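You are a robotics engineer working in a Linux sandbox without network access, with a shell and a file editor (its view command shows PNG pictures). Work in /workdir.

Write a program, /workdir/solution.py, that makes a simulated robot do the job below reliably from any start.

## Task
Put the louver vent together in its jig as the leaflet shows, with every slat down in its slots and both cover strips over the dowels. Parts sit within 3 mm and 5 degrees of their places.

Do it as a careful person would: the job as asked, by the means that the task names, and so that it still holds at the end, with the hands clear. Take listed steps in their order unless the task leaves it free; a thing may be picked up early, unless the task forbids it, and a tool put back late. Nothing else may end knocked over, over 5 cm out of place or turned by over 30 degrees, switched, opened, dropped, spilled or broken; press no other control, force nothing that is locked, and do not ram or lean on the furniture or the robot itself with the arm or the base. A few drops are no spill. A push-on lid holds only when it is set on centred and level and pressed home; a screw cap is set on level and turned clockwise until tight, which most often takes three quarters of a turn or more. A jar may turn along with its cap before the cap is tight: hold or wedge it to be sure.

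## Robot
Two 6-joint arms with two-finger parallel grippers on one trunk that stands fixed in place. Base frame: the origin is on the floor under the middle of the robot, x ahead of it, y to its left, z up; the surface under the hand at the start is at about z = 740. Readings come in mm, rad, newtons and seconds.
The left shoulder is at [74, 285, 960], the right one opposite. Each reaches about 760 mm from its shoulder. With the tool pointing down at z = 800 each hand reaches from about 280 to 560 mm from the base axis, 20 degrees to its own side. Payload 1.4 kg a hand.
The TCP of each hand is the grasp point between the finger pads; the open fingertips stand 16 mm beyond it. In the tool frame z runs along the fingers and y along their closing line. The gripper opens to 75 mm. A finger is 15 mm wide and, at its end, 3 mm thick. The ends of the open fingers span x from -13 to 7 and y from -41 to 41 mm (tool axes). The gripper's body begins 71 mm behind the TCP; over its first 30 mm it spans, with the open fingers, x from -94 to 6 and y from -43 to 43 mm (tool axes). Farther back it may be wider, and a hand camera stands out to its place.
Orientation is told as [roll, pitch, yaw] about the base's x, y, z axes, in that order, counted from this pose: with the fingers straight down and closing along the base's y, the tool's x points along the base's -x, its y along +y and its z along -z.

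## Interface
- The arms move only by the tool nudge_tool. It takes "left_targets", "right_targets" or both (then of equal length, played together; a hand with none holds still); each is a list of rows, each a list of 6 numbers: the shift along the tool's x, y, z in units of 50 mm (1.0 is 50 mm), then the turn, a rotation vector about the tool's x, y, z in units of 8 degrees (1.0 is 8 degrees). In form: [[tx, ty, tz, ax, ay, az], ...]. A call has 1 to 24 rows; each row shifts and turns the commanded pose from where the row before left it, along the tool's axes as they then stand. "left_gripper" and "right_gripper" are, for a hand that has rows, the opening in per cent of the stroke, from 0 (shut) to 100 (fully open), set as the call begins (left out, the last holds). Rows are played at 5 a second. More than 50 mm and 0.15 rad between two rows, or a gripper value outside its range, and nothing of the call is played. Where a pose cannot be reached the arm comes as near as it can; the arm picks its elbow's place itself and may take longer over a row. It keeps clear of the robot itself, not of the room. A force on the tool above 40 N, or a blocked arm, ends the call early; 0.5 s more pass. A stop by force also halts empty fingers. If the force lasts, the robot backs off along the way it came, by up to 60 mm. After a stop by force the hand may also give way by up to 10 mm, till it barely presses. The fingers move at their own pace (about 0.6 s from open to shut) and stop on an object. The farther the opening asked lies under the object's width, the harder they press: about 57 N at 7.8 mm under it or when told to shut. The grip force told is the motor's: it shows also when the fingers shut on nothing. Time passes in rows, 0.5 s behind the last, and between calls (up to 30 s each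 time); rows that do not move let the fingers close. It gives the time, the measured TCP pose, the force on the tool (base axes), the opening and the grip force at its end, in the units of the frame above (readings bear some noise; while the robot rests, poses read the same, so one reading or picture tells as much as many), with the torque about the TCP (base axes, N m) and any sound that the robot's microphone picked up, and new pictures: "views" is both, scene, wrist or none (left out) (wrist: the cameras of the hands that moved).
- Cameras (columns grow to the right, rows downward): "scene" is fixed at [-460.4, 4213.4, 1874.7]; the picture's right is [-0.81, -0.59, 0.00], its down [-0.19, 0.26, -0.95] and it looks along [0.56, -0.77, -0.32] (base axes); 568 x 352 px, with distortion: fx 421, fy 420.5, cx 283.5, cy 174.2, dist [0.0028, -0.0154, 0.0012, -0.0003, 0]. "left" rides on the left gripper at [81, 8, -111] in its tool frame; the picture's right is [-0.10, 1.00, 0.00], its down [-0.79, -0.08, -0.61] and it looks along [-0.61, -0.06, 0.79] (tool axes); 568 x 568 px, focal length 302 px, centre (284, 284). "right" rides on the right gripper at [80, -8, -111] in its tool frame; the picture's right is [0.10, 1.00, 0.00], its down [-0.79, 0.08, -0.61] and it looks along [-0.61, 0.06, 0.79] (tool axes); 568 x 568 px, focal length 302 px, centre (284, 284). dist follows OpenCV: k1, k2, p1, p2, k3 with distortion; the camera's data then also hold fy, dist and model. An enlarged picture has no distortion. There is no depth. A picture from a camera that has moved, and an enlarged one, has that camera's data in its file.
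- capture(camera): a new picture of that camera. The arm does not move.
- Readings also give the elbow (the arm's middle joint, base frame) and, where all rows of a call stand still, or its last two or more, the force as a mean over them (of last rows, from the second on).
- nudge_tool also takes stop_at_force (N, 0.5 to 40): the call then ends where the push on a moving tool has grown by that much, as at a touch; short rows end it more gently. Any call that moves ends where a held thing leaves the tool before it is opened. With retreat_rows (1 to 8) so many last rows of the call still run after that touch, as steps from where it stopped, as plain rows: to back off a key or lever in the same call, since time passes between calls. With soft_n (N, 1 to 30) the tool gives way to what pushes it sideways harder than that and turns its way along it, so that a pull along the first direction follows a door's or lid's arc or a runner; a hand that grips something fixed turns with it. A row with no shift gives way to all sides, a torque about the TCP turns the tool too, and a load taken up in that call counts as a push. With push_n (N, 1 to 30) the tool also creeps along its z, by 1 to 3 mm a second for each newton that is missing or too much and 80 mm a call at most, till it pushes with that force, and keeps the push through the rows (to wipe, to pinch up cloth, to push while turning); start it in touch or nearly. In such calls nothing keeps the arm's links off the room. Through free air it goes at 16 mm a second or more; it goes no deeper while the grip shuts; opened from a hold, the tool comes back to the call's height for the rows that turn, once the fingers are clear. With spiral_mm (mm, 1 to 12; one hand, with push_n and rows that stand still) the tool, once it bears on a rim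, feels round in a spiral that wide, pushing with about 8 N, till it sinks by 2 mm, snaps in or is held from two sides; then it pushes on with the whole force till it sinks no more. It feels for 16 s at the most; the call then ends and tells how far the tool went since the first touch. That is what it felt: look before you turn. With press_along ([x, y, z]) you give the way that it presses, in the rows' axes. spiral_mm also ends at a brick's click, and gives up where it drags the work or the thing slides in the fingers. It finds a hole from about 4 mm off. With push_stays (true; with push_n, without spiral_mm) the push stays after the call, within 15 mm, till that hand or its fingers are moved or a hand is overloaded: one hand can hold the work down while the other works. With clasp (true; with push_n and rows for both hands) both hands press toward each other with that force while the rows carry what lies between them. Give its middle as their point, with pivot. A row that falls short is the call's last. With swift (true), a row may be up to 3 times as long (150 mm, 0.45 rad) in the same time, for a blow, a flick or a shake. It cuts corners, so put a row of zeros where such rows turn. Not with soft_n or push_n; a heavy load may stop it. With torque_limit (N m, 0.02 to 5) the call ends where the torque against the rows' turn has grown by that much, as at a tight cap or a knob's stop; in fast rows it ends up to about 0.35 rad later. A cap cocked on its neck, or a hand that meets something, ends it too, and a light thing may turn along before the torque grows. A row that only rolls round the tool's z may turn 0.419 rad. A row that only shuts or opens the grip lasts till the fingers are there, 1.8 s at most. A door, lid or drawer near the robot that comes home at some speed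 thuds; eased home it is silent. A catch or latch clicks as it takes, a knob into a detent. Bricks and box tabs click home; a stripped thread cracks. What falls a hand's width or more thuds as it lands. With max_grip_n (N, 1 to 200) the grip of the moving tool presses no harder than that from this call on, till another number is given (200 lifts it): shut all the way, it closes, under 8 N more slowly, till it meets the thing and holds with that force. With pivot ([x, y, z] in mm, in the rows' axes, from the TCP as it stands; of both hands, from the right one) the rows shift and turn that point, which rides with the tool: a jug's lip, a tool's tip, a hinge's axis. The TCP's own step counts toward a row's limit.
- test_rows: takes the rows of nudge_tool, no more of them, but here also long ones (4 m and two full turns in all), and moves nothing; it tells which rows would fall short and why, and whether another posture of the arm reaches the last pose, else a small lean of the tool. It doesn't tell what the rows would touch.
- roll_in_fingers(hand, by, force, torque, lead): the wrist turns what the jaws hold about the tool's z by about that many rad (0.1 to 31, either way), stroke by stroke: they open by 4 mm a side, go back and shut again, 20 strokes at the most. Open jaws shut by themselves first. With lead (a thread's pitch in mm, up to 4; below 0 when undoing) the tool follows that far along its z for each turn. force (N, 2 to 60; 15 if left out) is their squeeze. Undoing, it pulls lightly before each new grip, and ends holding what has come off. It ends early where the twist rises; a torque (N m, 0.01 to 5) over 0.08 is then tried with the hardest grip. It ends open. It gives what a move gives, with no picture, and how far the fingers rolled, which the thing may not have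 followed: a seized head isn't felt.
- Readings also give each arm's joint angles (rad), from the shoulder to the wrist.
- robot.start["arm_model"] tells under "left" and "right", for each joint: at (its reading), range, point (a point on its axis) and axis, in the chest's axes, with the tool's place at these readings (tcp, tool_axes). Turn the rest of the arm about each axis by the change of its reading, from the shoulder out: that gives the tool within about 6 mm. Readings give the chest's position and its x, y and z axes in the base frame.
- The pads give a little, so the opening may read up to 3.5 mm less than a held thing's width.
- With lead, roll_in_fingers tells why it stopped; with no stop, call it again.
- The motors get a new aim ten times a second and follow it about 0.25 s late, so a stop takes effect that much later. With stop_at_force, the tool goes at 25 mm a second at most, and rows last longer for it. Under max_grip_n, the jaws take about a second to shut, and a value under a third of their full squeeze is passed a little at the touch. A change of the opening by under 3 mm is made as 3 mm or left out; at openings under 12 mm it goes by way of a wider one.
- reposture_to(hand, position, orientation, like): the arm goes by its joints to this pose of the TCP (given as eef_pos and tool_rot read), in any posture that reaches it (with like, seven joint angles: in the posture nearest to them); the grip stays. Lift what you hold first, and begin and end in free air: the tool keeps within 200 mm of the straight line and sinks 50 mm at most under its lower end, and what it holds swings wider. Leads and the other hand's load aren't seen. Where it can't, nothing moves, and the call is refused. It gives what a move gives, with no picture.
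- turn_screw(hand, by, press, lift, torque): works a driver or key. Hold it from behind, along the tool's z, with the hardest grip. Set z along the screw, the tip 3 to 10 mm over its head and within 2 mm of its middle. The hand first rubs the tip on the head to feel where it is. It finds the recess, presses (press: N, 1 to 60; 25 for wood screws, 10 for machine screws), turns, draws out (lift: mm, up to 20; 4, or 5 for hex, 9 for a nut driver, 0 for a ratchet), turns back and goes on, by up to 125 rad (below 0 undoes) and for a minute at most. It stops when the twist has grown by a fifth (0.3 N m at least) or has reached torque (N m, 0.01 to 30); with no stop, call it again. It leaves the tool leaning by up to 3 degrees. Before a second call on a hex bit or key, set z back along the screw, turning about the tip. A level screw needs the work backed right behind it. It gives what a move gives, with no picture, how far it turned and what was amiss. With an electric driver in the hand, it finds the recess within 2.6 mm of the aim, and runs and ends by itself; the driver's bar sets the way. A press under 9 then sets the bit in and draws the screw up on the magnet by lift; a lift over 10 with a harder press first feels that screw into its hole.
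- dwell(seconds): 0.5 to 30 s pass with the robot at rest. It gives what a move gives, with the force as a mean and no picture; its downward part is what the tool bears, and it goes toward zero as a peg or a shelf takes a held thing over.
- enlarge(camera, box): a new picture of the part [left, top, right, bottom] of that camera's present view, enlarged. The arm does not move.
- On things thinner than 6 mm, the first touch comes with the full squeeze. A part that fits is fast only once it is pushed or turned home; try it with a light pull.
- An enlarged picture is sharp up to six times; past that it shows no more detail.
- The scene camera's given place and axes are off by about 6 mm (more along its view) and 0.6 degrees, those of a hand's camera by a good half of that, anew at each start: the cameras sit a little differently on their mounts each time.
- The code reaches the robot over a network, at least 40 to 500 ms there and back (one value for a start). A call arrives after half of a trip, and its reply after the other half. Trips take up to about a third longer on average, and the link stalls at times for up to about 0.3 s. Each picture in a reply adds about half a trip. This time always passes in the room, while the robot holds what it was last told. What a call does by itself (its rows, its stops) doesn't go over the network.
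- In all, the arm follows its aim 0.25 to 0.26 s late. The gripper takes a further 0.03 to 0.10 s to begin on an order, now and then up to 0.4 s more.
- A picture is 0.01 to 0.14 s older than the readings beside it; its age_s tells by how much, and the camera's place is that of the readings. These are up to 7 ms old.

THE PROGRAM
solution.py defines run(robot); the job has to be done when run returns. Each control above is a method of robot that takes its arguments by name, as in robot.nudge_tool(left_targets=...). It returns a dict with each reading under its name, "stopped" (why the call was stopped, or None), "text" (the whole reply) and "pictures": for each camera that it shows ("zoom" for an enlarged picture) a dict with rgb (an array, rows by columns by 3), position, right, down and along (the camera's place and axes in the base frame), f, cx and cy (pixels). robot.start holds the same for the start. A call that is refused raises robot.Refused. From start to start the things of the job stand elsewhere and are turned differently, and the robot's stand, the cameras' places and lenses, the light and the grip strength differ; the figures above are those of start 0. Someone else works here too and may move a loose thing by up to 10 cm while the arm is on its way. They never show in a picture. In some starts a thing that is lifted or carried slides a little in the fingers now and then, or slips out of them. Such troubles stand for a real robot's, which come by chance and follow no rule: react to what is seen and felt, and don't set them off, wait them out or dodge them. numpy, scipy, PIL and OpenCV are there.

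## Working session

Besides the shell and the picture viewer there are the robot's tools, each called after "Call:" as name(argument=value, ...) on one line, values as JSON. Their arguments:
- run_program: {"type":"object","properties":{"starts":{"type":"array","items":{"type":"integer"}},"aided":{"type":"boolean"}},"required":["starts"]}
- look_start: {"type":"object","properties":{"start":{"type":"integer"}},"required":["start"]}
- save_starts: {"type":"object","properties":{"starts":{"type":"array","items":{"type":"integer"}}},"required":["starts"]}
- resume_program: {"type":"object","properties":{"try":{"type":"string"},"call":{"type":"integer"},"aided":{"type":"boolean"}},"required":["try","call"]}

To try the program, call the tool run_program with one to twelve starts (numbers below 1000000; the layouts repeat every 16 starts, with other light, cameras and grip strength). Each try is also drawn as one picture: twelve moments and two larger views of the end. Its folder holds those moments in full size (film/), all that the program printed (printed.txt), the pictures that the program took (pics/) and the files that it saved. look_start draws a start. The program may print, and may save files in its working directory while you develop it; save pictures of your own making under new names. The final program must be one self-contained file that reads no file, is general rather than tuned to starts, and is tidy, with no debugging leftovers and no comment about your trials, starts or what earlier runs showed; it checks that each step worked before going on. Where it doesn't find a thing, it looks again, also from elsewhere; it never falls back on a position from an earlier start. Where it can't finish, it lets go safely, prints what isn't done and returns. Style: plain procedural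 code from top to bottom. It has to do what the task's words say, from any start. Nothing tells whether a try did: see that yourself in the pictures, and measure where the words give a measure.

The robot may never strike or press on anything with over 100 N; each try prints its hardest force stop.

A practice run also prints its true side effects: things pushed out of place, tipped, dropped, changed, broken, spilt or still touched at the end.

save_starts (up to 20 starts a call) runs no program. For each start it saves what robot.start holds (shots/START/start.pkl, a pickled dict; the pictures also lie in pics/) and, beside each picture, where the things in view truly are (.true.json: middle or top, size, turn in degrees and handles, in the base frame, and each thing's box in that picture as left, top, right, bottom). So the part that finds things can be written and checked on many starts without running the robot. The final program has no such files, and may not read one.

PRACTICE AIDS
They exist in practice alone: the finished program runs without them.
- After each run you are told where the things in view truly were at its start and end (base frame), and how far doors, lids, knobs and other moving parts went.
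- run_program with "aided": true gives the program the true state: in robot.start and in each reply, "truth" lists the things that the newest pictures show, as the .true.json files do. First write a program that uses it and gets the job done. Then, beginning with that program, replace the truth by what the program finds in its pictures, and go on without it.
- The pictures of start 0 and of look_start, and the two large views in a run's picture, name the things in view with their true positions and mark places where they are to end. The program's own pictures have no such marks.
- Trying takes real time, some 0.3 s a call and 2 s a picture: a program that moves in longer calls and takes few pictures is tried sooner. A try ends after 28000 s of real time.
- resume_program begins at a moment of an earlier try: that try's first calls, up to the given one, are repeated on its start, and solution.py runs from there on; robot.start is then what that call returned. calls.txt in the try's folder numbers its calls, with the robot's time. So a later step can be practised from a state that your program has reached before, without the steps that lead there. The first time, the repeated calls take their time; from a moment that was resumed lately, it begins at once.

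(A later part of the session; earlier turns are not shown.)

```bash
cd /workdir; wc -l src/*; cat src/e_motion.py src/f_views.py
```

```text
  210 src/a_head.py
  168 src/b_models.py
  145 src/c_filter.py
  506 src/d_vision.py
  252 src/e_motion.py
  134 src/f_views.py
  216 src/g_grasps.py
  334 src/h_job.py
 1965 total


# ---------------------------------------------------------------- keeping clear
# An arm is a set of balls, rows of centre and radius, and what it holds is a set of points.

JOINT_MM = np.array([450, 400, 300, 200, 170, 130])    # about how far each joint moves the hand per rad


def finger_balls(width):
    rows = []
    for z in (14.5, 10, 5, -1, -8, -16, -25, -35, -46):
        back, thick = (np.interp(-z, -FINGER[:, 0], FINGER[:, k]) for k in (1, 2))
        r = max(thick, 3) / 2
        rows += [(x, side * (width / 2 + r), z, r) for x in np.linspace(back + r, FINGER_FRONT - r, 4) for side in (-1, 1)]
    return np.array(rows)


def balls(hand, a, width, load=None):
    """The arm's balls in the room at the joint readings a; load is a kind and its pose in the hand."""
    T, points, axes = true_pose(hand, a)
    own = [finger_balls(width), PALM_BALLS]
    if load:
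        edges = MODEL[load[0]]['edges']
        own.append(np.pad(put(load[1], edges[::len(edges) // 90 + 1, :3]), ((0, 0), (0, 1))))
    own = np.vstack(own)
    shoulder, elbow, bend, wrist = (points[..., k, :] for k in (1, 2, 3, 4))
    links = [p + t * (q - p) for p, q in ((shoulder, elbow), (elbow, bend)) for t in np.linspace(0, 1, 5)]
    links += [wrist + t * axes[..., 4, :] for t in (-45, 0, 45)]
    centres = np.concatenate([np.stack(links, -2), put(T, own[:, :3])], -2)
    radii = np.broadcast_to(np.r_[np.full(len(links), 48.0), own[:, 3]], centres.shape[:-1])
    return np.concatenate([centres, radii[..., None]], -1)


def load_of(hand):
    name = ARM[hand]['holds']
    return (NODE[name]['kind'], NODE[name]['T']) if name else None


def present_balls(hand, loaded=True):
    return balls(hand, ARM[hand]['angles'], ARM[hand]['width'], load_of(hand) if loaded else None)


def obstacles(but=()):
    names = [n for n in things() if n not in but and NODE[n]['parent'] not in HANDS]
    return [(pose(n), NODE[n]['kind']) for n in names] + [(np.eye(4), 'trunk')]


def clearance(arm, bodies, others=None):
    """The least distance of each set of balls from the table, the bodies and the other balls."""
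    flat = arm.reshape(-1, 4)
    least = flat[:, 2] - TABLE
    for T, kind in bodies:
        model = MODEL[kind]
        local = (flat[:, :3] - T[:3, 3]) @ T[:3, :3]
        x, y, z = (np.abs(local) - model['half']).T
        near = np.flatnonzero(np.maximum(np.maximum(x, y), z) - flat[:, 3] < 45)
        planes = model['solids'].transpose(1, 0, 2)
        outside = (planes[..., :3] @ local[near].T + planes[..., 3:]).max(0).min(0)
        least[near] = np.minimum(least[near], outside)
    if others is not None:
        near = np.flatnonzero((np.abs(flat[:, :3] - others[:, :3].mean(0)) < np.ptp(others[:, :3], axis=0) + 140).all(1))
        least[near] = np.minimum(least[near], (cdist(flat[near, :3], others[:, :3]) - others[:, 3]).min(1))
    return (least - flat[:, 3]).reshape(arm.shape[:-1]).min(-1)


def over_bench(points):
    """How far points lie inside the part of the bench on which the things were found."""
    return -(points[..., :2] @ JOB['bench'][:, :2].T + JOB['bench'][:, 2]).max(-1)


def postures_between(hand, start, goal, wide, count=300):
    """Random postures near the way between two; in half of them the tool keeps the tilt of the nearer end."""
    rng = JOB['rng']
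    along = np.clip(rng.uniform(-0.25, 1.25, (count, 1)), 0, 1)
    T, end = (true_pose(hand, start + t * (goal - start))[0] for t in (along, np.round(along)))
    M = T @ inv(end)
    yaw = np.degrees(np.arctan2(M[:, 1, 0] - M[:, 0, 1], M[:, 0, 0] + M[:, 1, 1]))
    T[::2, :3, :3] = (spin(z=yaw) @ end)[::2, :3, :3]
    T[:, :3, 3] += rng.normal((0, 0, 50), 45, (count, 3)) * (wide, wide, min(wide + 0.3, 1.3))
    a, room = solve(hand, T @ spin(*rng.normal(0, (6, 6, 12), (count, 3)).T * wide))
    return a[room > 0]


def find_path(hand, goal, width, margin):
    """Joint readings to pass through on a free way to the goal, or None."""
    start = ARM[hand]['angles']
    bodies, others, load = obstacles(), present_balls(OTHER[hand]), load_of(hand)

    def distances(a):
        arms = balls(hand, a, width, load)
        above = over_bench((true_pose(hand, a)[0] @ load[1])[:, :3, 3]) if load else np.full(len(a), margin)
        return np.c_[clearance(arms, bodies, others), clearance(arms, []) - 50, own_room(hand, a) + margin - 5, above]

    def spare(a):
        """Near the two ends of the way the arm may be as close to things, and as low, as it is there."""
        from_ends = np.linalg.norm((a[:, None] - (start, goal)) * JOINT_MM, axis=2)
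        return (distances(a) - np.minimum((at_ends - 3 + from_ends[..., None] / 7).min(1), margin)).min(1)

    def free(a, b):
        return spare(np.linspace(a, b, int(np.linalg.norm((a - b) * JOINT_MM) / 18) + 3)).min() > 0

    nodes = np.array([start, goal])
    at_ends = distances(nodes)
    if free(start, goal):
        return nodes
    for wide in (0.4, 1, 1.6, 2.5):
        nodes = np.vstack([nodes, postures_between(hand, start, goal, wide)])
        room = spare(nodes)
        nodes, room = nodes[room > 0], np.minimum(room[room > 0], 25)
        apart = cdist(nodes * JOINT_MM, nodes * JOINT_MM) + 1
        height = np.maximum(true_pose(hand, nodes)[0][:, 2, 3] - TABLE - 100, 0)
        costs = apart * (1 + apart / (4 * (room + room[:, None]) + 120) + (height + height[:, None]) / 300)
        checked = np.zeros(costs.shape, bool)
        for _ in range(60):
            before, way = dijkstra(costs, indices=1, return_predecessors=True)[1], [0]
            while way[-1] > 1 or len(way) == 1:
                way.append(before[way[-1]])
            if way[-1] < 0:
                break
            for i, j in zip(way, way[1:]):
                if not checked[i, j] and not free(nodes[i], nodes[j]):
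                    costs[i, j] = costs[j, i] = 0
                checked[i, j] = True
            if costs[way[:-1], way[1:]].all():
                for k in way[1:-1]:
                    if free(nodes[way[way.index(k) - 1]], nodes[way[way.index(k) + 1]]):
                        way.remove(k)
                return nodes[way]
    return None


# ---------------------------------------------------------------- moving
# The joints are soft and stick. A wobble that dies away leaves them in the middle of their
# friction, and what then remains between command and reading is kept as the arm's bias.

class Setback(Exception):
    """A step did not work out; the part is looked at and planned for afresh."""


PADS = shift(-3, 0, 8)
WOBBLE = np.radians([0.6, 1, -1.3, 1, 0.9, 0.9])    # at each joint, a good deal more than its friction holds


def command_for(hand, a):
    T, bias = forward(hand, a)[0], ARM[hand]['bias']
    return frame(T[..., :3, 3] + bias[:3], turn(bias[3:]) @ T[..., :3, :3])


def within_range(hand, a, spare):
    low = ARM[hand]['low'].copy()
    low[2] = 0.1 + spare
    return np.clip(a, low + spare, ARM[hand]['high'] - spare)


def within_reach(hand, T):
    return true_pose(hand, within_range(hand, solve(hand, T)[0], 0.08))[0]


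def play(hand, commands, width=None, **options):
    """Send poses to an arm, each drawn back to within its reach. False if it did not get through."""
    arm = ARM[hand]
    commands = forward(hand, within_range(hand, angles(hand, np.array(commands))[0], 0.02))[0]
    if width is not None:
        options[hand + '_gripper'] = float(np.clip(100 * width / STROKE, 0, 100))
    while len(commands):
        rows = []
        while len(commands) and len(rows) < 24:
            row = untwist(inv(arm['command']) @ commands[0]) / spread(50, 8)
            size = max(np.linalg.norm(row[:3]), np.linalg.norm(row[3:]), 0.98) / 0.98
            rows.append((row / size).tolist())
            arm['command'] = arm['command'] @ twist(row / size * spread(50, 8))
            commands = commands[int(size == 1):]
        reply = JOB['robot'].nudge_tool(**{hand + '_targets': rows}, **options)
        take_reading(reply)
        if reply['stopped'] or 'out of reach' in reply['text']:
            arm['command'] = arm['read']
            JOB['shyness'] += 3 * ("robot's body" in reply['text'])
            return False
    return True


def between(A, B, mm):
    """Poses along the straight way from A to B, at most mm apart at a hand's length from the tool."""
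    far, degrees = gap(A, B)
    count = int(max(far, 3 * degrees) / mm) + 1
    return A @ twist(untwist(inv(A) @ B) * np.arange(1, count + 1)[:, None] / count)


def glide(hand, poses, mm=10, jiggle=0, shake=0, push=(0, 0, 0)):
    """Take the tool straight through true poses by mm a row, jiggling on the way and wobbling at the end.

    With push, the joints are aimed so far beyond each pose that the pads press with that force there."""
    commands = [ARM[hand]['command']]
    for T in poses:
        a = solve(hand, T)[0]
        _, points, axes = forward(hand, a)
        torques = (np.cross((T @ PADS)[:3, 3] - points, push) * axes).sum(1) / 1000
        commands.extend(between(commands[-1], command_for(hand, a + torques / STIFFNESS), mm))
    fading = np.linspace(max(shake, jiggle), 0, 2 + int(11 * max(shake, jiggle)))
    sizes = np.r_[np.full(len(commands) - 1, jiggle), fading]
    a = angles(hand, np.array(commands[1:] + commands[-1:] * len(fading)))[0]
    if not play(hand, forward(hand, a + np.outer(sizes * (-1) ** np.arange(len(a)), WOBBLE))[0]):
        raise Setback('the arm was stopped')


def settle(hand, T, mm=10, within=1.0):
    """Bring the tool to rest at a true pose in free air."""
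    arm = ARM[hand]
    for count in range(4):
        glide(hand, [T], mm, shake=1)
        turned = Rotation.from_matrix(arm['command'][:3, :3] @ arm['read'][:3, :3].T).as_rotvec()
        bias = np.r_[(arm['command'] - arm['read'])[:3, 3], turned]
        arm['bias'] = arm['bias'] + (bias - arm['bias']) * (0.6 if count else 1)
        far, degrees = gap(pose(hand), T)
        if far < within * (1 + count / 4) and degrees < 0.4 * within:
            break


def set_grip(hand, width):
    play(hand, [ARM[hand]['command']] * 5, width)


def park(hand):
    """Fold an arm and swing it out to its side, as far as there is room."""
    swing = np.array([60, 45, 30, 10, 80]) * np.sign(ARM[hand]['base'][1])
    T = frame(ARM[hand]['base'] + 965 * UP) @ spin(z=swing) @ shift(x=235) @ spin(y=185)
    T = T[np.argmax(clearance(balls(hand, solve(hand, T)[0], STROKE, load_of(hand)), obstacles()) > 30)]
    if gap(pose(hand), T)[0] > 30:
        go(hand, T, first=False)


def go(hand, T, width=None, first=True):
    """Take the tool through free air to a true pose. An empty arm that is in the way makes room."""
    arm, other = ARM[hand], OTHER[hand]
    goal = solve(hand, within_reach(hand, T))[0]
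    widest = max(arm['width'], width or 0)
    crowded = clearance(balls(hand, goal, widest, load_of(hand)), [], present_balls(other)) < 30
    can_park = first and not ARM[other]['holds']
    way = None if crowded and can_park else find_path(hand, goal, widest, 20)
    if way is None and can_park:
        park(other)
        return go(hand, T, width, False)
    way = find_path(hand, goal, widest, 10) if way is None else way
    if way is None:
        raise Setback('there is no free way')
    along = np.r_[0, np.cumsum(np.linalg.norm(np.diff(way, axis=0) * JOINT_MM, axis=1) + 1e-6)]
    count = int(along[-1] / (20 if arm['holds'] else 28)) + 4
    pace = np.minimum(np.minimum(np.arange(count), np.arange(count)[::-1]) + 1, 4)
    marks = np.cumsum(pace) / pace.sum() * along[-1]
    a = np.array([np.interp(marks, along, column) for column in way.T]).T
    if not play(hand, command_for(hand, np.vstack([a, a[-1:], a[-1:]])), width):
        raise Setback('the arm was stopped')


# ---------------------------------------------------------------- looking

SURVEY = {    # tool positions and their roll, pitch and yaw in degrees; together they show the whole bench
    'left': [(310, 100, 960, 0, 0, 0), (450, 130, 935, 0, -5, -10), (420, 170, 940, 0, 10, 55),
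             (440, 330, 950, 0, 5, -65), (450, 380, 940, 0, 5, 60), (390, 470, 940, 0, 0, 20), (310, 420, 965, 0, 5, 0)],
    'right': [(310, -30, 950, 0, -3, 20), (430, -150, 935, 0, 5, 85), (440, -380, 940, 0, 10, 75),
              (480, -260, 935, 0, -5, 0), (415, -300, 940, 0, 10, -55), (285, -270, 960, 0, 10, 0)]}


def take_view(hand):
    take_reading(JOB['robot'].dwell(seconds=0.5))
    return make_view(hand, JOB['robot'].capture(camera=hand)['pictures'][hand])


def close_view(view, points):
    """The same view enlarged round these points, where that gains much."""
    seen = put(inv(pose(view['hand'] + ' camera')), points)
    pixels, size = project(view, seen[in_picture(view, seen)]), len(view['log'])
    side = max(np.ptp(pixels, axis=0).max() + 50, size / 4) if len(pixels) else size
    if side > 0.6 * size:
        return []
    corner = np.clip((pixels.min(0) + pixels.max(0) - side) / 2, 0, size - side).astype(int)
    reply = JOB['robot'].enlarge(camera=view['hand'], box=[*corner.tolist(), *(corner + int(side)).tolist()])
    return [make_view(view['hand'], reply['pictures']['zoom'])]


def marks(name, T=None):
    """Some points on the edges of a thing, in the room."""
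    edges = MODEL[NODE[name]['kind']]['edges']
    return put(pose(name) if T is None else T, edges[::len(edges) // 40 + 1, :3])


def choose_view(hand, targets, shun=()):
    """The free tool pose from which the camera sees these sets of points best, away from some places."""
    rng, count, mount = JOB['rng'], 12000, NODE[hand + ' camera']['T']
    everything = np.vstack(targets)
    middle = (everything.min(0) + everything.max(0)) / 2
    C = (frame(middle) @ spin(z=rng.uniform(-180, 180, count)) @ spin(x=rng.uniform(115, 180, count))
         @ spin(z=rng.normal(0, 25, count)) @ shift(z=-rng.uniform(170, 520, count))
         @ spin(rng.uniform(-30, 0, count), rng.normal(0, 12, count)))
    a, room = solve(hand, C @ inv(mount))
    a = np.vstack([ARM[hand]['angles'], a[room > 2]])
    T = true_pose(hand, a)[0]
    C, lens = T @ mount, dict(f=302, centre=284, log=range(568), horizon=0.25)
    seen = [put(inv(C), points) for points in targets]
    inside = [in_picture(lens, points, 25) for points in seen]
    score = np.mean([2 * np.log(shown.mean(1) + 0.05) - np.log(np.maximum(np.linalg.norm(points, axis=2).mean(1), 220))
                     for points, shown in zip(seen, inside)], 0)
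    score -= np.linalg.norm((a - a[0]) * JOINT_MM, axis=1) / 5000
    for eye in shun:
        score -= np.exp(-np.linalg.norm(C[:, :3, 3] - eye, axis=1) / 120)
    ranked, free, others = np.argsort(-score), [], present_balls(OTHER[hand])
    while len(ranked) and len(free) < 120:
        batch, ranked = ranked[:300], ranked[300:]
        arms = balls(hand, a[batch], ARM[hand]['width'])
        free.extend(batch[(clearance(arms, obstacles()) > 28) & (clearance(arms, [], others) > 50)])
    if not free:
        raise Setback('there is no free view')
    bodies = bodies_in_room(hand, own=False) + [(frame(ball[:3]), 'link', 0) for ball in others[2:13]]
    cuts = np.cumsum([len(points) for points in targets])[:-1]
    for k in free:
        clear = np.split(~hidden(C[k, :3, 3], everything, bodies + hand_bodies(T[k], 0, True)), cuts)
        score[k] += np.mean([2 * np.log((open_ & shown[k]).mean() + 0.05) for open_, shown in zip(clear, inside)])
    return T[max(free, key=lambda k: score[k])]


def view_of(hand, targets, shun=()):
    go(hand, choose_view(hand, targets, shun), 0)
    return take_view(hand)


def neighbours(name, view):
    """Fit what lies round a thing, which fixes the camera's place."""
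    names = [n for n in things() if n not in (name, 'leaflet', 'comb', 'block')]
    register(view, [n for n in names if NODE[n]['kind'] != 'dowel' and NODE[n]['parent'] not in HANDS])
    measure_all(view, names)


def survey_views(hand):
    views = []
    for x, y, z, *turns in SURVEY[hand]:
        go(hand, frame((x, y, z), Rotation.from_euler('xyz', turns, degrees=True).as_matrix()) @ spin(y=180), 0)
        views.append(take_view(hand))
    return views


def survey():
    """Look over the whole bench with both hands and find the things."""
    views = {hand: survey_views(hand) for hand in HANDS}
    for hand in HANDS:
        if not any(sight_jig(view) for view in views[hand]):
            raise Setback('the jig was not found')
    views = views['left'] + views['right']
    for view in views:
        measure_all(view)
    list_things()
    stiles = ['near stile', 'far stile']
    for names in (['comb'], stiles, stiles, ['strip 1'], ['strip 2'], ['rail 1'], ['rail 2'], ['block'], ['leaflet']):
        find([name for name in names if not known(name)], views, least=0.35)
    JOB['bench'] = ConvexHull(np.vstack([marks(name) for name in things()])[:, :2]).equations
    take_reading(JOB['robot'].dwell(seconds=0.5))


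def ways_to_lie(name):
    """The turns and the floors in which a thing may have come to rest."""
    kind = NODE[name]['kind']
    if kind in ('comb', 'block', 'leaflet'):
        return [(np.eye(4), TABLE)]
    rolls = {'slat': [90], 'dowel': [0], 'strip': [0]}.get(kind, [0, 90, 180, 270])
    return [(spin(x=roll), TABLE + floor) for roll in rolls for floor in (0, BOARD + PAD[2], BOARD + 38)]


def search(name):
    """Look for a lost thing round its last place, from several sides, and then all over the bench."""
    last, views, eyes = pose(name)[:3, 3], [], []
    area = triple(*grid(*np.linspace(-1, 1, 5)[None].repeat(2, 0), 0)) * (MODEL[NODE[name]['kind']]['half'][0] / 2 + 90)
    area = area + (*last[:2], TABLE + 70)
    hands = sorted((h for h in HANDS if not ARM[h]['holds']), key=lambda h: np.linalg.norm(ARM[h]['base'] - last))
    for count, least in enumerate((None, 0.6, 0.55, 0.4)):
        if count < 3:
            fresh = [view_of(hands[0], [area], eyes)]
            eyes.append(pose(hands[0] + ' camera')[:3, 3])
        else:
            fresh = [view for hand in hands for view in survey_views(hand)]
        for view in fresh:
            neighbours(name, view)
        views += fresh
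        found = least and find([name], views, ways_to_lie(name), least)
        take_reading(fresh[-1]['reply'])
        if found:
            return
    raise Setback(f'the {name} was not found')
```

```bash
cd /workdir; cat src/g_grasps.py; cat tools/trace.py; cat tools/build.sh
```

```text
# ---------------------------------------------------------------- grasps and seats
# A grasp is the tool's pose in the part's frame. A seat's frame lies where the part's middle is to
# end, x along the part, y outward and z against the way in.

# Per kind: how deep the fingertips go, the off-centre distance that costs one point, the hover height.
HANDLING = {'near stile': (22, 50, 32), 'far stile': (22, 50, 32), 'rail': (22, 50, 42), 'strip': (20, 65, 36),
            'slat': (12, 45, 62), 'dowel': (14, 30, 55)}
EXTRA_LEG = 7.0


def symmetries(kind):
    if kind == 'dowel':
        roll, flip = grid(np.arange(0, 360, 15), (0, 180))
        return spin(x=roll) @ spin(z=flip)
    count = {'rail': 2, 'strip': 4, 'slat': 4}.get(kind, 1)
    return spin([0, 0, 180, 0], [0, 0, 0, 180], [0, 180, 0, 0])[:count]


def grasps(kind):
    """The grasps that differ by more than a symmetry, with their widths and costs."""
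    depth, lever, _ = HANDLING[kind]
    x, y, z = MODEL[kind]['half']
    if kind == 'dowel':
        pitch = np.r_[np.arange(-60, 61, 15), np.tile([-105, -90, -75, 75, 90, 105], 2)]
        offset = np.r_[np.full(9, x - depth / 2), np.repeat([x - 11, 0], 6)]
        pad = np.where(np.abs(pitch) > 70, 12, 16 - depth / 2)
        G = shift(offset) @ spin(y=pitch - 90) @ shift(1, 0, -pad)
        return G, np.full(len(G), 2 * y), np.minimum((pitch / 30) ** 2, 5)
    rolls = (0, 90) if len(symmetries(kind)) == 4 else (0, 90, 180, 270)
    flips = (0, 180) if len(symmetries(kind)) == 1 else (0,)
    roll, flip, offset, pitch = grid(rolls, flips, np.linspace(12 - x, x - 12, 15), (-45, -35, -24, -12, 0, 12, 24, 35))
    across, high = np.where(roll % 180, z, y), np.where(roll % 180, y, z)
    tips = high - np.minimum(depth, 2 * high - np.minimum(high / 2.4, 2.5)) + 7.7 * np.abs(np.sin(np.radians(pitch)))
    G = spin(x=roll) @ shift(offset, 0, tips) @ spin(z=flip) @ spin(y=180 + pitch) @ shift(0.7, 0, -16)
    return G, 2 * across, (offset / lever) ** 2 + (pitch / 35) ** 2 + 2.0 * (roll != 0)


def list_seats():
    """The seats in the jig's frame, in the leaflet's order, each with the points of others that it hangs on."""
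    seats = {}

    def seat(title, kind, F, anchors=(), fit=np.eye(4)):
        anchors = [(seats[other], np.array(point, float)) for other, *point in anchors]
        seats[title] = dict(title=title, kind=kind, frame=shift(z=BOARD) @ F, fit=fit, anchors=anchors, name=None)

    x, y = HOLE
    depths, sides = (('far', x), ('near', -x)), (('left', y), ('right', -y))
    for depth, X in depths:
        seat(depth + ' stile', depth + ' stile', shift(X, 0, 19) @ spin(z=-90 * np.sign(X)), fit=spin(z=180 * (X < 0)))
    for side, Y in sides:
        seat(side + ' rail', 'rail', shift(0, Y, 19) @ spin(z=180 * (Y < 0)), [(d + ' stile', X, Y, 30) for d, X in depths])
    for (side, Y), (depth, X) in itertools.product(sides, depths):
        seat(f'{depth} {side} dowel', 'dowel', shift(X, Y, 29), [(side + ' rail', X, Y, 50)], spin(y=-90))
    sunk = (19 - SLOT_FLOOR - 3 * np.sin(np.radians(SLANT))) / np.cos(np.radians(SLANT)) - 18
    for k, top in enumerate(SLOT_TOPS):
        seat(f'slat {k + 1} from the left', 'slat', shift(0, -top, 38) @ spin(x=SLANT) @ shift(0, -0.4, -sunk),
             [(d + ' stile', X, -top, 50) for d, X in depths])
    for depth, X in depths:
        seat(depth + ' strip', 'strip', shift(X, 0, 44) @ spin(z=-90 * np.sign(X)),
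             [(f'{depth} {side} dowel', X, Y, 68) for side, Y in sides])
    return list(seats.values())


def seat_frame(seat):
    """A seat's frame in the room, moved with the parts that it hangs on."""
    F = seat['frame']
    moves = [put(NODE[other['name']]['T'] @ inv(other['frame'] @ other['fit']), [point])[0] - point
             for other, point in seat['anchors']]
    if moves:
        F = shift(*np.mean(moves, 0)[:2]) @ F
    if len(moves) == 2:
        span = seat['anchors'][1][1] - seat['anchors'][0][1]
        F = frame(F[:3, 3], turn(UP * np.cross(span, moves[1] - moves[0])[2] / (span @ span)) @ F[:3, :3])
    return pose('jig') @ F


def leans(kind):
    """How a part may stand off its seat when it is let go, and what that costs."""
    if kind == 'slat':
        return shift(z=np.array([1.5, 10, 18, 26])), np.array([0, 1, 2, 3])
    roll = np.array([0] if kind == 'dowel' else [0, -3, 3, -6, 6, -9, 9])
    _, y, z = MODEL[kind]['half']
    return shift(z=y * np.abs(np.sin(np.radians(roll))) - z) @ spin(x=roll) @ shift(z=z), np.abs(roll) / 2.5


def back_off(T, mm, aloft):
    """A tool pose drawn back: straight up from a part that lies, along the fingers from one aloft."""
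    return T @ shift(z=-mm) if aloft else shift(z=mm) @ T


def reach_cost(hand, *tools):
    room = np.min([solve(hand, T)[1] for T in tools], 0)
    return np.where(room > 0, 2 * np.exp(-np.maximum(room, 0) / 8), np.inf)


def best_holds(hand, tools, away, costs, widths, spares, bodies, others=None):
    """For each grasp (first axis) its cheapest variant that the arm reaches with free open fingers."""
    best, variant, opening = np.full(len(tools), np.inf), np.zeros(len(tools), int), np.zeros(len(tools))
    g, v = np.nonzero(costs < np.inf)
    costs = costs[g, v] + reach_cost(hand, tools[g, v], away[g, v])
    queue = np.argsort(costs)
    for _ in range(12):
        queue = queue[costs[queue] < np.minimum(best[g[queue]], best.min() + 10)]
        batch, queue = queue[:150], queue[150:]
        for width, (spare, extra) in itertools.product(np.unique(widths[g[batch]]), spares):
            k = batch[(widths[g[batch]] == width) & (costs[batch] + extra < best[g[batch]])]
            wide = min(width + spare, STROKE)
            a = solve(hand, np.array([tools[g[k], v[k]], away[g[k], v[k]]]))[0]
            for n, free in zip(k, clearance(balls(hand, a, wide), bodies, others).min(0)):
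                total = costs[n] + extra + max(3.5 - free, 0)
                if free > 0.2 and total < best[g[n]]:
                    best[g[n]], variant[g[n]], opening[g[n]] = total, v[n], wide
    return best, variant, opening


def ways_to_take(hand, name, G, widths, costs):
    """Per grasp: the cost, the tool's pose in the part's frame before the fingers shut, and the opening.

    A far bar may be taken askew: it comes square to the pads as they shut."""
    kind, T, aloft = NODE[name]['kind'], pose(name), NODE[name]['parent'] in HANDS
    rolls, yaws = [0, -8, 8, -16, 16, -23, 23, -30, 30], [0, -14, 14, -28, 28]
    if aloft or kind in ('slat', 'dowel'):
        rolls, yaws = [0] if aloft or kind == 'dowel' else [0, -4, 4, -8, 8, -12, 12, -16, 16, -20, 20], [0]
    s, roll, yaw = grid(np.arange(len(symmetries(kind))), rolls, yaws)
    tools = T @ symmetries(kind)[s] @ G[:, None]
    costs = np.where(aloft | (tools[..., 2, 2] < -0.3), costs[:, None] + np.abs(roll) / 5.5 + np.abs(yaw) / 8, np.inf)
    pads = frame(put(tools, [(-3, 0, 8)])[..., 0, :]) @ spin(z=np.degrees(np.arctan2(T[1, 0], T[0, 0])))
    tools = pads @ shift(z=np.abs(roll) / 7) @ spin(z=yaw) @ spin(x=roll) @ inv(pads) @ tools
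    bodies = obstacles() + [(T, kind)] * aloft
    others = present_balls(OTHER[hand], False) if aloft else None
    spares = ((20, 0), (28, 0.2), (37, 0.4), (13, 0.8), (7, 2.5))
    cost, v, opening = best_holds(hand, tools, back_off(tools, 35, aloft), costs, widths, spares, bodies, others)
    return cost, inv(T) @ tools[np.arange(len(G)), v], opening


def ways_to_seat(hand, name, seat, G, widths, costs):
    """Per grasp: the cost, the part's pose in the seat's frame as it is let go, and the opening."""
    kind, F = NODE[name]['kind'], seat_frame(seat)
    M, extra = leans(kind)
    m, s = grid(np.arange(len(M)), np.arange(len(symmetries(kind))))
    parts = M[m] @ seat['fit'] @ symmetries(kind)[s]
    tools = F @ parts @ G[:, None]
    away = F @ shift(z=HANDLING[kind][2] - 12 - M[m, 2, 3]) @ parts @ G[:, None]
    costs = np.where(tools[..., 2, 2] < -0.2, costs[:, None] + extra[m], np.inf)
    cost, v, opening = best_holds(hand, tools, away, costs, widths, ((16, 0), (9, 0.4)), obstacles([name]))
    return cost, parts[v], opening


def self_clear(kind, G):
    """True where the hand's body and camera keep clear of the part that it holds."""
    body = np.concatenate([put(G, PALM_BALLS[:, :3]), np.tile(PALM_BALLS[:, 3:], (len(G), 1, 1))], -1)
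    return clearance(body + (0, 0, 2000, 0), [(shift(z=2000), kind)]) > 3


def find_stopover(name, G, widths, giver, before, taker, after, aloft):
    """A leg to a place on the table or in the air from which a second grasp gets the part to its seat."""
    rng, kind, count = JOB['rng'], NODE[name]['kind'], 30000
    S, bodies = symmetries(kind), obstacles([name])
    i, j = (rng.choice(len(G), count, p=unit(np.exp((c.min() - c) / 6)) ** 2) for c in (before, after))
    if aloft:
        T = frame(rng.uniform((240, -160, 850), (520, 160, 930), (count, 3)), Rotation.random(count, rng).as_matrix())
    else:
        height = TABLE + MODEL[kind]['half'][2]
        places = vacant(name, rng.uniform((220, -450, 0), (680, 450, 360), (count, 3)), np.eye(4), height)
        T, i, j = level_pose(places, height), i[:len(places)], j[:len(places)]
    give, take = T @ G[i], T @ S[rng.integers(len(S), size=len(T))] @ G[j]
    costs = before[i] + after[j] + reach_cost(giver, give, back_off(give, 45, aloft))
    outline = corners(MODEL[kind]['half'] * (not aloft))
    k = np.flatnonzero((costs < np.inf) & (over_bench(put(T, outline)).min(1) > (40 if aloft else -5)))
    costs = costs[k] + reach_cost(taker, take[k], back_off(take[k], 45, aloft))
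    costs += EXTRA_LEG + aloft + np.linalg.norm(T[k, :3, 3] - pose(name)[:3, 3], axis=1) / 250
    if aloft:
        rough = np.vstack([PALM_BALLS[6::3], (0, 0, 8, 9), (-30, 0, -30, 25)])
        apart = np.linalg.norm(put(give[k], rough[:, :3])[:, :, None] - put(take[k], rough[:, :3])[:, None], axis=-1)
        costs[(apart - rough[:, 3] - rough[:, 3:]).min((1, 2)) < 15] = np.inf
    for cost, n in zip(np.sort(costs[costs < np.inf])[:200], k[np.argsort(costs)]):
        giving = balls(giver, solve(giver, give[n])[0], widths[i[n]] + 16)
        taking = balls(taker, solve(taker, take[n])[0], widths[j[n]] + 20)
        loaded = balls(giver, solve(giver, shift(z=16 * (not aloft)) @ give[n])[0], widths[i[n]], (kind, inv(G[i[n]])))
        if (clearance(loaded, bodies) > (30 if aloft else 15)
                and clearance(np.vstack([giving, taking]), bodies) > (30 if aloft else 2)
                and (not aloft or clearance(taking, [], giving) > 10)):
            return [dict(cost=cost, hand=giver, grasp=i[n], stopover=T[n], aloft=aloft)]
    return []


def plan_leg(name, seat):
    """The next leg of a part's way to its seat: which hand takes it how, and where it goes."""
    kind, holder = NODE[name]['kind'], NODE[name]['parent']
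    G, widths, costs = grasps(kind)
    costs = np.where(self_clear(kind, G), costs + JOB['rng'].uniform(0, len(JOB['setbacks']), len(G)), np.inf)
    if holder in HANDS:
        G, widths, costs = np.vstack([G, [inv(NODE[name]['T'])]]), np.r_[widths, ARM[holder]['width']], np.r_[costs, np.inf]
    takes, puts, legs = {}, {}, []
    for hand in HANDS:
        own = np.where(np.arange(len(G)) == len(G) - 1, 0, np.inf)
        takes[hand] = (own,) if hand == holder else ways_to_take(hand, name, G, widths, costs + 5 * (holder in HANDS))
        puts[hand] = ways_to_seat(hand, name, seat, G, widths, takes[hand][0])
        misses = ARM[hand]['misses'] if hand == holder else 0
        legs.append(dict(cost=puts[hand][0].min() + misses ** 2, hand=hand, grasp=puts[hand][0].argmin()))
    if min(leg['cost'] for leg in legs) > EXTRA_LEG + 2:
        after = {hand: ways_to_seat(hand, name, seat, G, widths, costs)[0] for hand in HANDS}
        for giver, taker, aloft in itertools.product(HANDS, HANDS, (True, False)):
            least = takes[giver][0].min() + after[taker].min() + EXTRA_LEG
            if least < min(leg['cost'] for leg in legs) and (giver != taker if aloft else kind not in ('slat', 'dowel')):
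                legs += find_stopover(name, G, widths, giver, takes[giver][0], taker, after[taker], aloft)
    leg = min(legs, key=lambda leg: leg['cost'])
    if np.isinf(leg['cost']):
        raise Setback('no way to take it was found')
    hand, g = leg['hand'], leg['grasp']
    leg.update(name=name, grasp=G[g], width=widths[g], part=puts[hand][1][g], release=puts[hand][2][g])
    if hand != holder:
        leg.update(approach=takes[hand][1][g], opening=takes[hand][2][g])
    return leg
# development tail: wraps the program's functions, writes trace.txt, overlay pictures and a replay log
import pickle,time,os,traceback
np.set_printoptions(precision=1,suppress=True,linewidth=200)
TR=dict(f=None,n=0,calls=0,views=0,t0=time.time(),log=[],stop=globals().get('STOP_AFTER'),pics=True,quiet=0)
def note(*a):
    print(f"[{TR['calls']}]",*a,file=TR['f'],flush=True)
def _draw(v,names=None):
    im=np.clip(np.exp(v['log'])-12,0,255)[...,::-1]/255.;im=(255*im**.8).astype(np.uint8)
    im=cv2.resize(im,None,fx=1.5,fy=1.5,interpolation=cv2.INTER_CUBIC);C=pose(v['hand']+' camera');B=bodies_in_room(v['hand'])
    for n in things():
        if n in('comb','block'):continue
        e,uv,nn,J=visible_edges(v,C,NODE[n]['kind'],pose(n),B)
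        for p in (uv+.5)*1.5-.5: cv2.circle(im,tuple((p*16).astype(int).tolist()),18,(255,0,255) if names and n in names else (0,255,0),-1,cv2.LINE_AA,4)
    cv2.imwrite(f"v{v['id']:03d}.jpg",im[::-1,::-1],[1,85])
def _dump(fn,x=None): pickle.dump((snapshot(),JOB['reply'],JOB['rng'],JOB['seated'],TR['calls'],TR['views'],x,JOB['bench']),open(fn+'.pkl','wb'))
def _wrap(name,before=None,after=None):
    f=globals()[name]
    def g(*a,**k):
        c=before(*a,**k) if before else None
        try: r=f(*a,**k)
        except Setback as e:
            if not getattr(e,'told',0): e.told=1;note('SETBACK in',name,':',e);_dump(f"sb{TR['calls']:04d}",(name,a,k))
            raise
        if after: after(r,c,*a,**k)
        return r
    globals()[name]=g
def _tell(leg):
    G=leg['grasp'];k=NODE[leg['name']]['kind']
    o=f"{leg['name']} {leg['hand']} cost {leg['cost']:.1f} tip {put(G,[(0,0,16)])[0]} z {G[:3,2].round(2).tolist()}"
    if 'approach' in leg: o+=f" open {leg['opening']:.0f} askew {min(gap(leg['approach'],S@G)[1] for S in symmetries(k)):.0f}"
    return o+(f" stop {leg['stopover'][:3,3]} aloft {leg['aloft']}" if 'stopover' in leg else f" lift {leg['part'][2,3]:.1f} rel {leg['release']:.0f}")
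def _dt(A,B): d=untwist(inv(A)@B);return np.r_[d[:3],np.degrees(d[3:])]
def _mv(r,c,*a): TR['views']+=1;r['id']=TR['views']
_wrap('make_view',after=_mv)
_wrap('next_leg',after=lambda r,c,s:note('LEG',_tell(r)))
def _rf(r,c,name,views,*a,**k):
    s=snapshot();t=[measure_all(v,[name])[name] for v in views];restore(s)
    note('  refit',name,r is not None,'v',[v['id'] for v in views],'moved',_dt(c,NODE[name]['T']),'tally',*[x.round().astype(int).ravel().tolist() for x in t])
    if TR['pics']:
        for v in views: take_reading(v['reply']);_draw(v,[name])
    restore(s)
_wrap('refit',lambda name,*a,**k:NODE[name]['T'],_rf)
_wrap('settle',lambda *a,**k:TR['calls'],lambda r,c,h,T,*a,**k:note('  settle',h[0],TR['calls']-c,_dt(T,pose(h))) if TR['calls']-c>2 or gap(T,pose(h))[0]>1 else 0)
_wrap('set_grip',after=lambda r,c,h,w:note(f"  grip {h[0]} {w:.0f} -> {ARM[h]['width']} {JOB['reply'][h+'_grip_force']}N"))
_wrap('off_seat',after=lambda r,c,*a:note('  off',r.ravel()))
def _fd(r,c,names,views,*a,**k):
    note('  find',names,r,[(n,pose(n)[:3,3].round().tolist(),round(np.degrees(np.arctan2(pose(n)[1,0],pose(n)[0,0])))) for n in names if known(n)],'v',views[0]['id'],views[-1]['id'])
    if len(views)<5 and TR['pics']:
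        s=snapshot()
        for v in views: take_reading(v['reply']);_draw(v,names)
        restore(s)
_wrap('find',after=_fd)
for _n in('take','leave','put_in','check_seat','go','glide','choose_view','plan_leg'): _wrap(_n)
for _n in('search','push_home','put_away','park'): _wrap(_n,lambda *a,_n=_n:note(' ',_n,[x for x in a if isinstance(x,str)]))
class _Stop(BaseException): pass
def _fb(seat):
    _dump(f"state{len(JOB['seated']):02d}")
    if TR['stop'] is not None and len(JOB['seated'])>=TR['stop']: raise _Stop()
    note('SEAT',len(JOB['seated']),seat['title'],f"t={time.time()-TR['t0']:.0f} cpu={time.process_time():.0f}")
_wrap('fill',_fb)
class _Robot:
    def __init__(s,r): s.r=r;s.start=r.start;s.file=open('log.pkl','wb');s.keep('start',{},r.start)
    def keep(s,n,k,q):
        q=dict(q)
        if q.get('pictures'): q['pictures']={c:dict(p,rgb=cv2.imencode('.png',np.asarray(p['rgb']))[1]) for c,p in q['pictures'].items() if c!='scene'}
        pickle.dump((n,k,q),s.file);s.file.flush()
    def __getattr__(s,n):
        if n=='Refused': return s.r.Refused
        def f(**k):
            q=getattr(s.r,n)(**k);TR['calls']+=1;s.keep(n,k,q)
            if q.get('stopped'): note('  STOPPED',q['stopped'])
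            for l in q['text'].split('\n'):
                if 'reach' in l or 'sound' in l or 'hear' in l: note('  TEXT',l[:200])
            return q
        return f
_run=run
def run(robot):
    TR['f']=TR['f'] or open('trace.txt','w')
    try: _run(robot if getattr(robot,'replay',0) is True else _Robot(robot))
    except _Stop: pass
    except Exception: note(traceback.format_exc());print(traceback.format_exc()[-300:])
    note('END',len(JOB['seated']),f"t={time.time()-TR['t0']:.0f} cpu={time.process_time():.0f}");print('seated',len(JOB['seated']))
#!/bin/bash
# build.sh [stop_after|clean]
cd /workdir; cat src/*.py > solution.py
if [ "$1" != clean ]; then echo "STOP_AFTER=${1:-None}" >> solution.py; cat tools/trace.py >> solution.py; fi
python3 -m py_compile solution.py && wc -l solution.py
```

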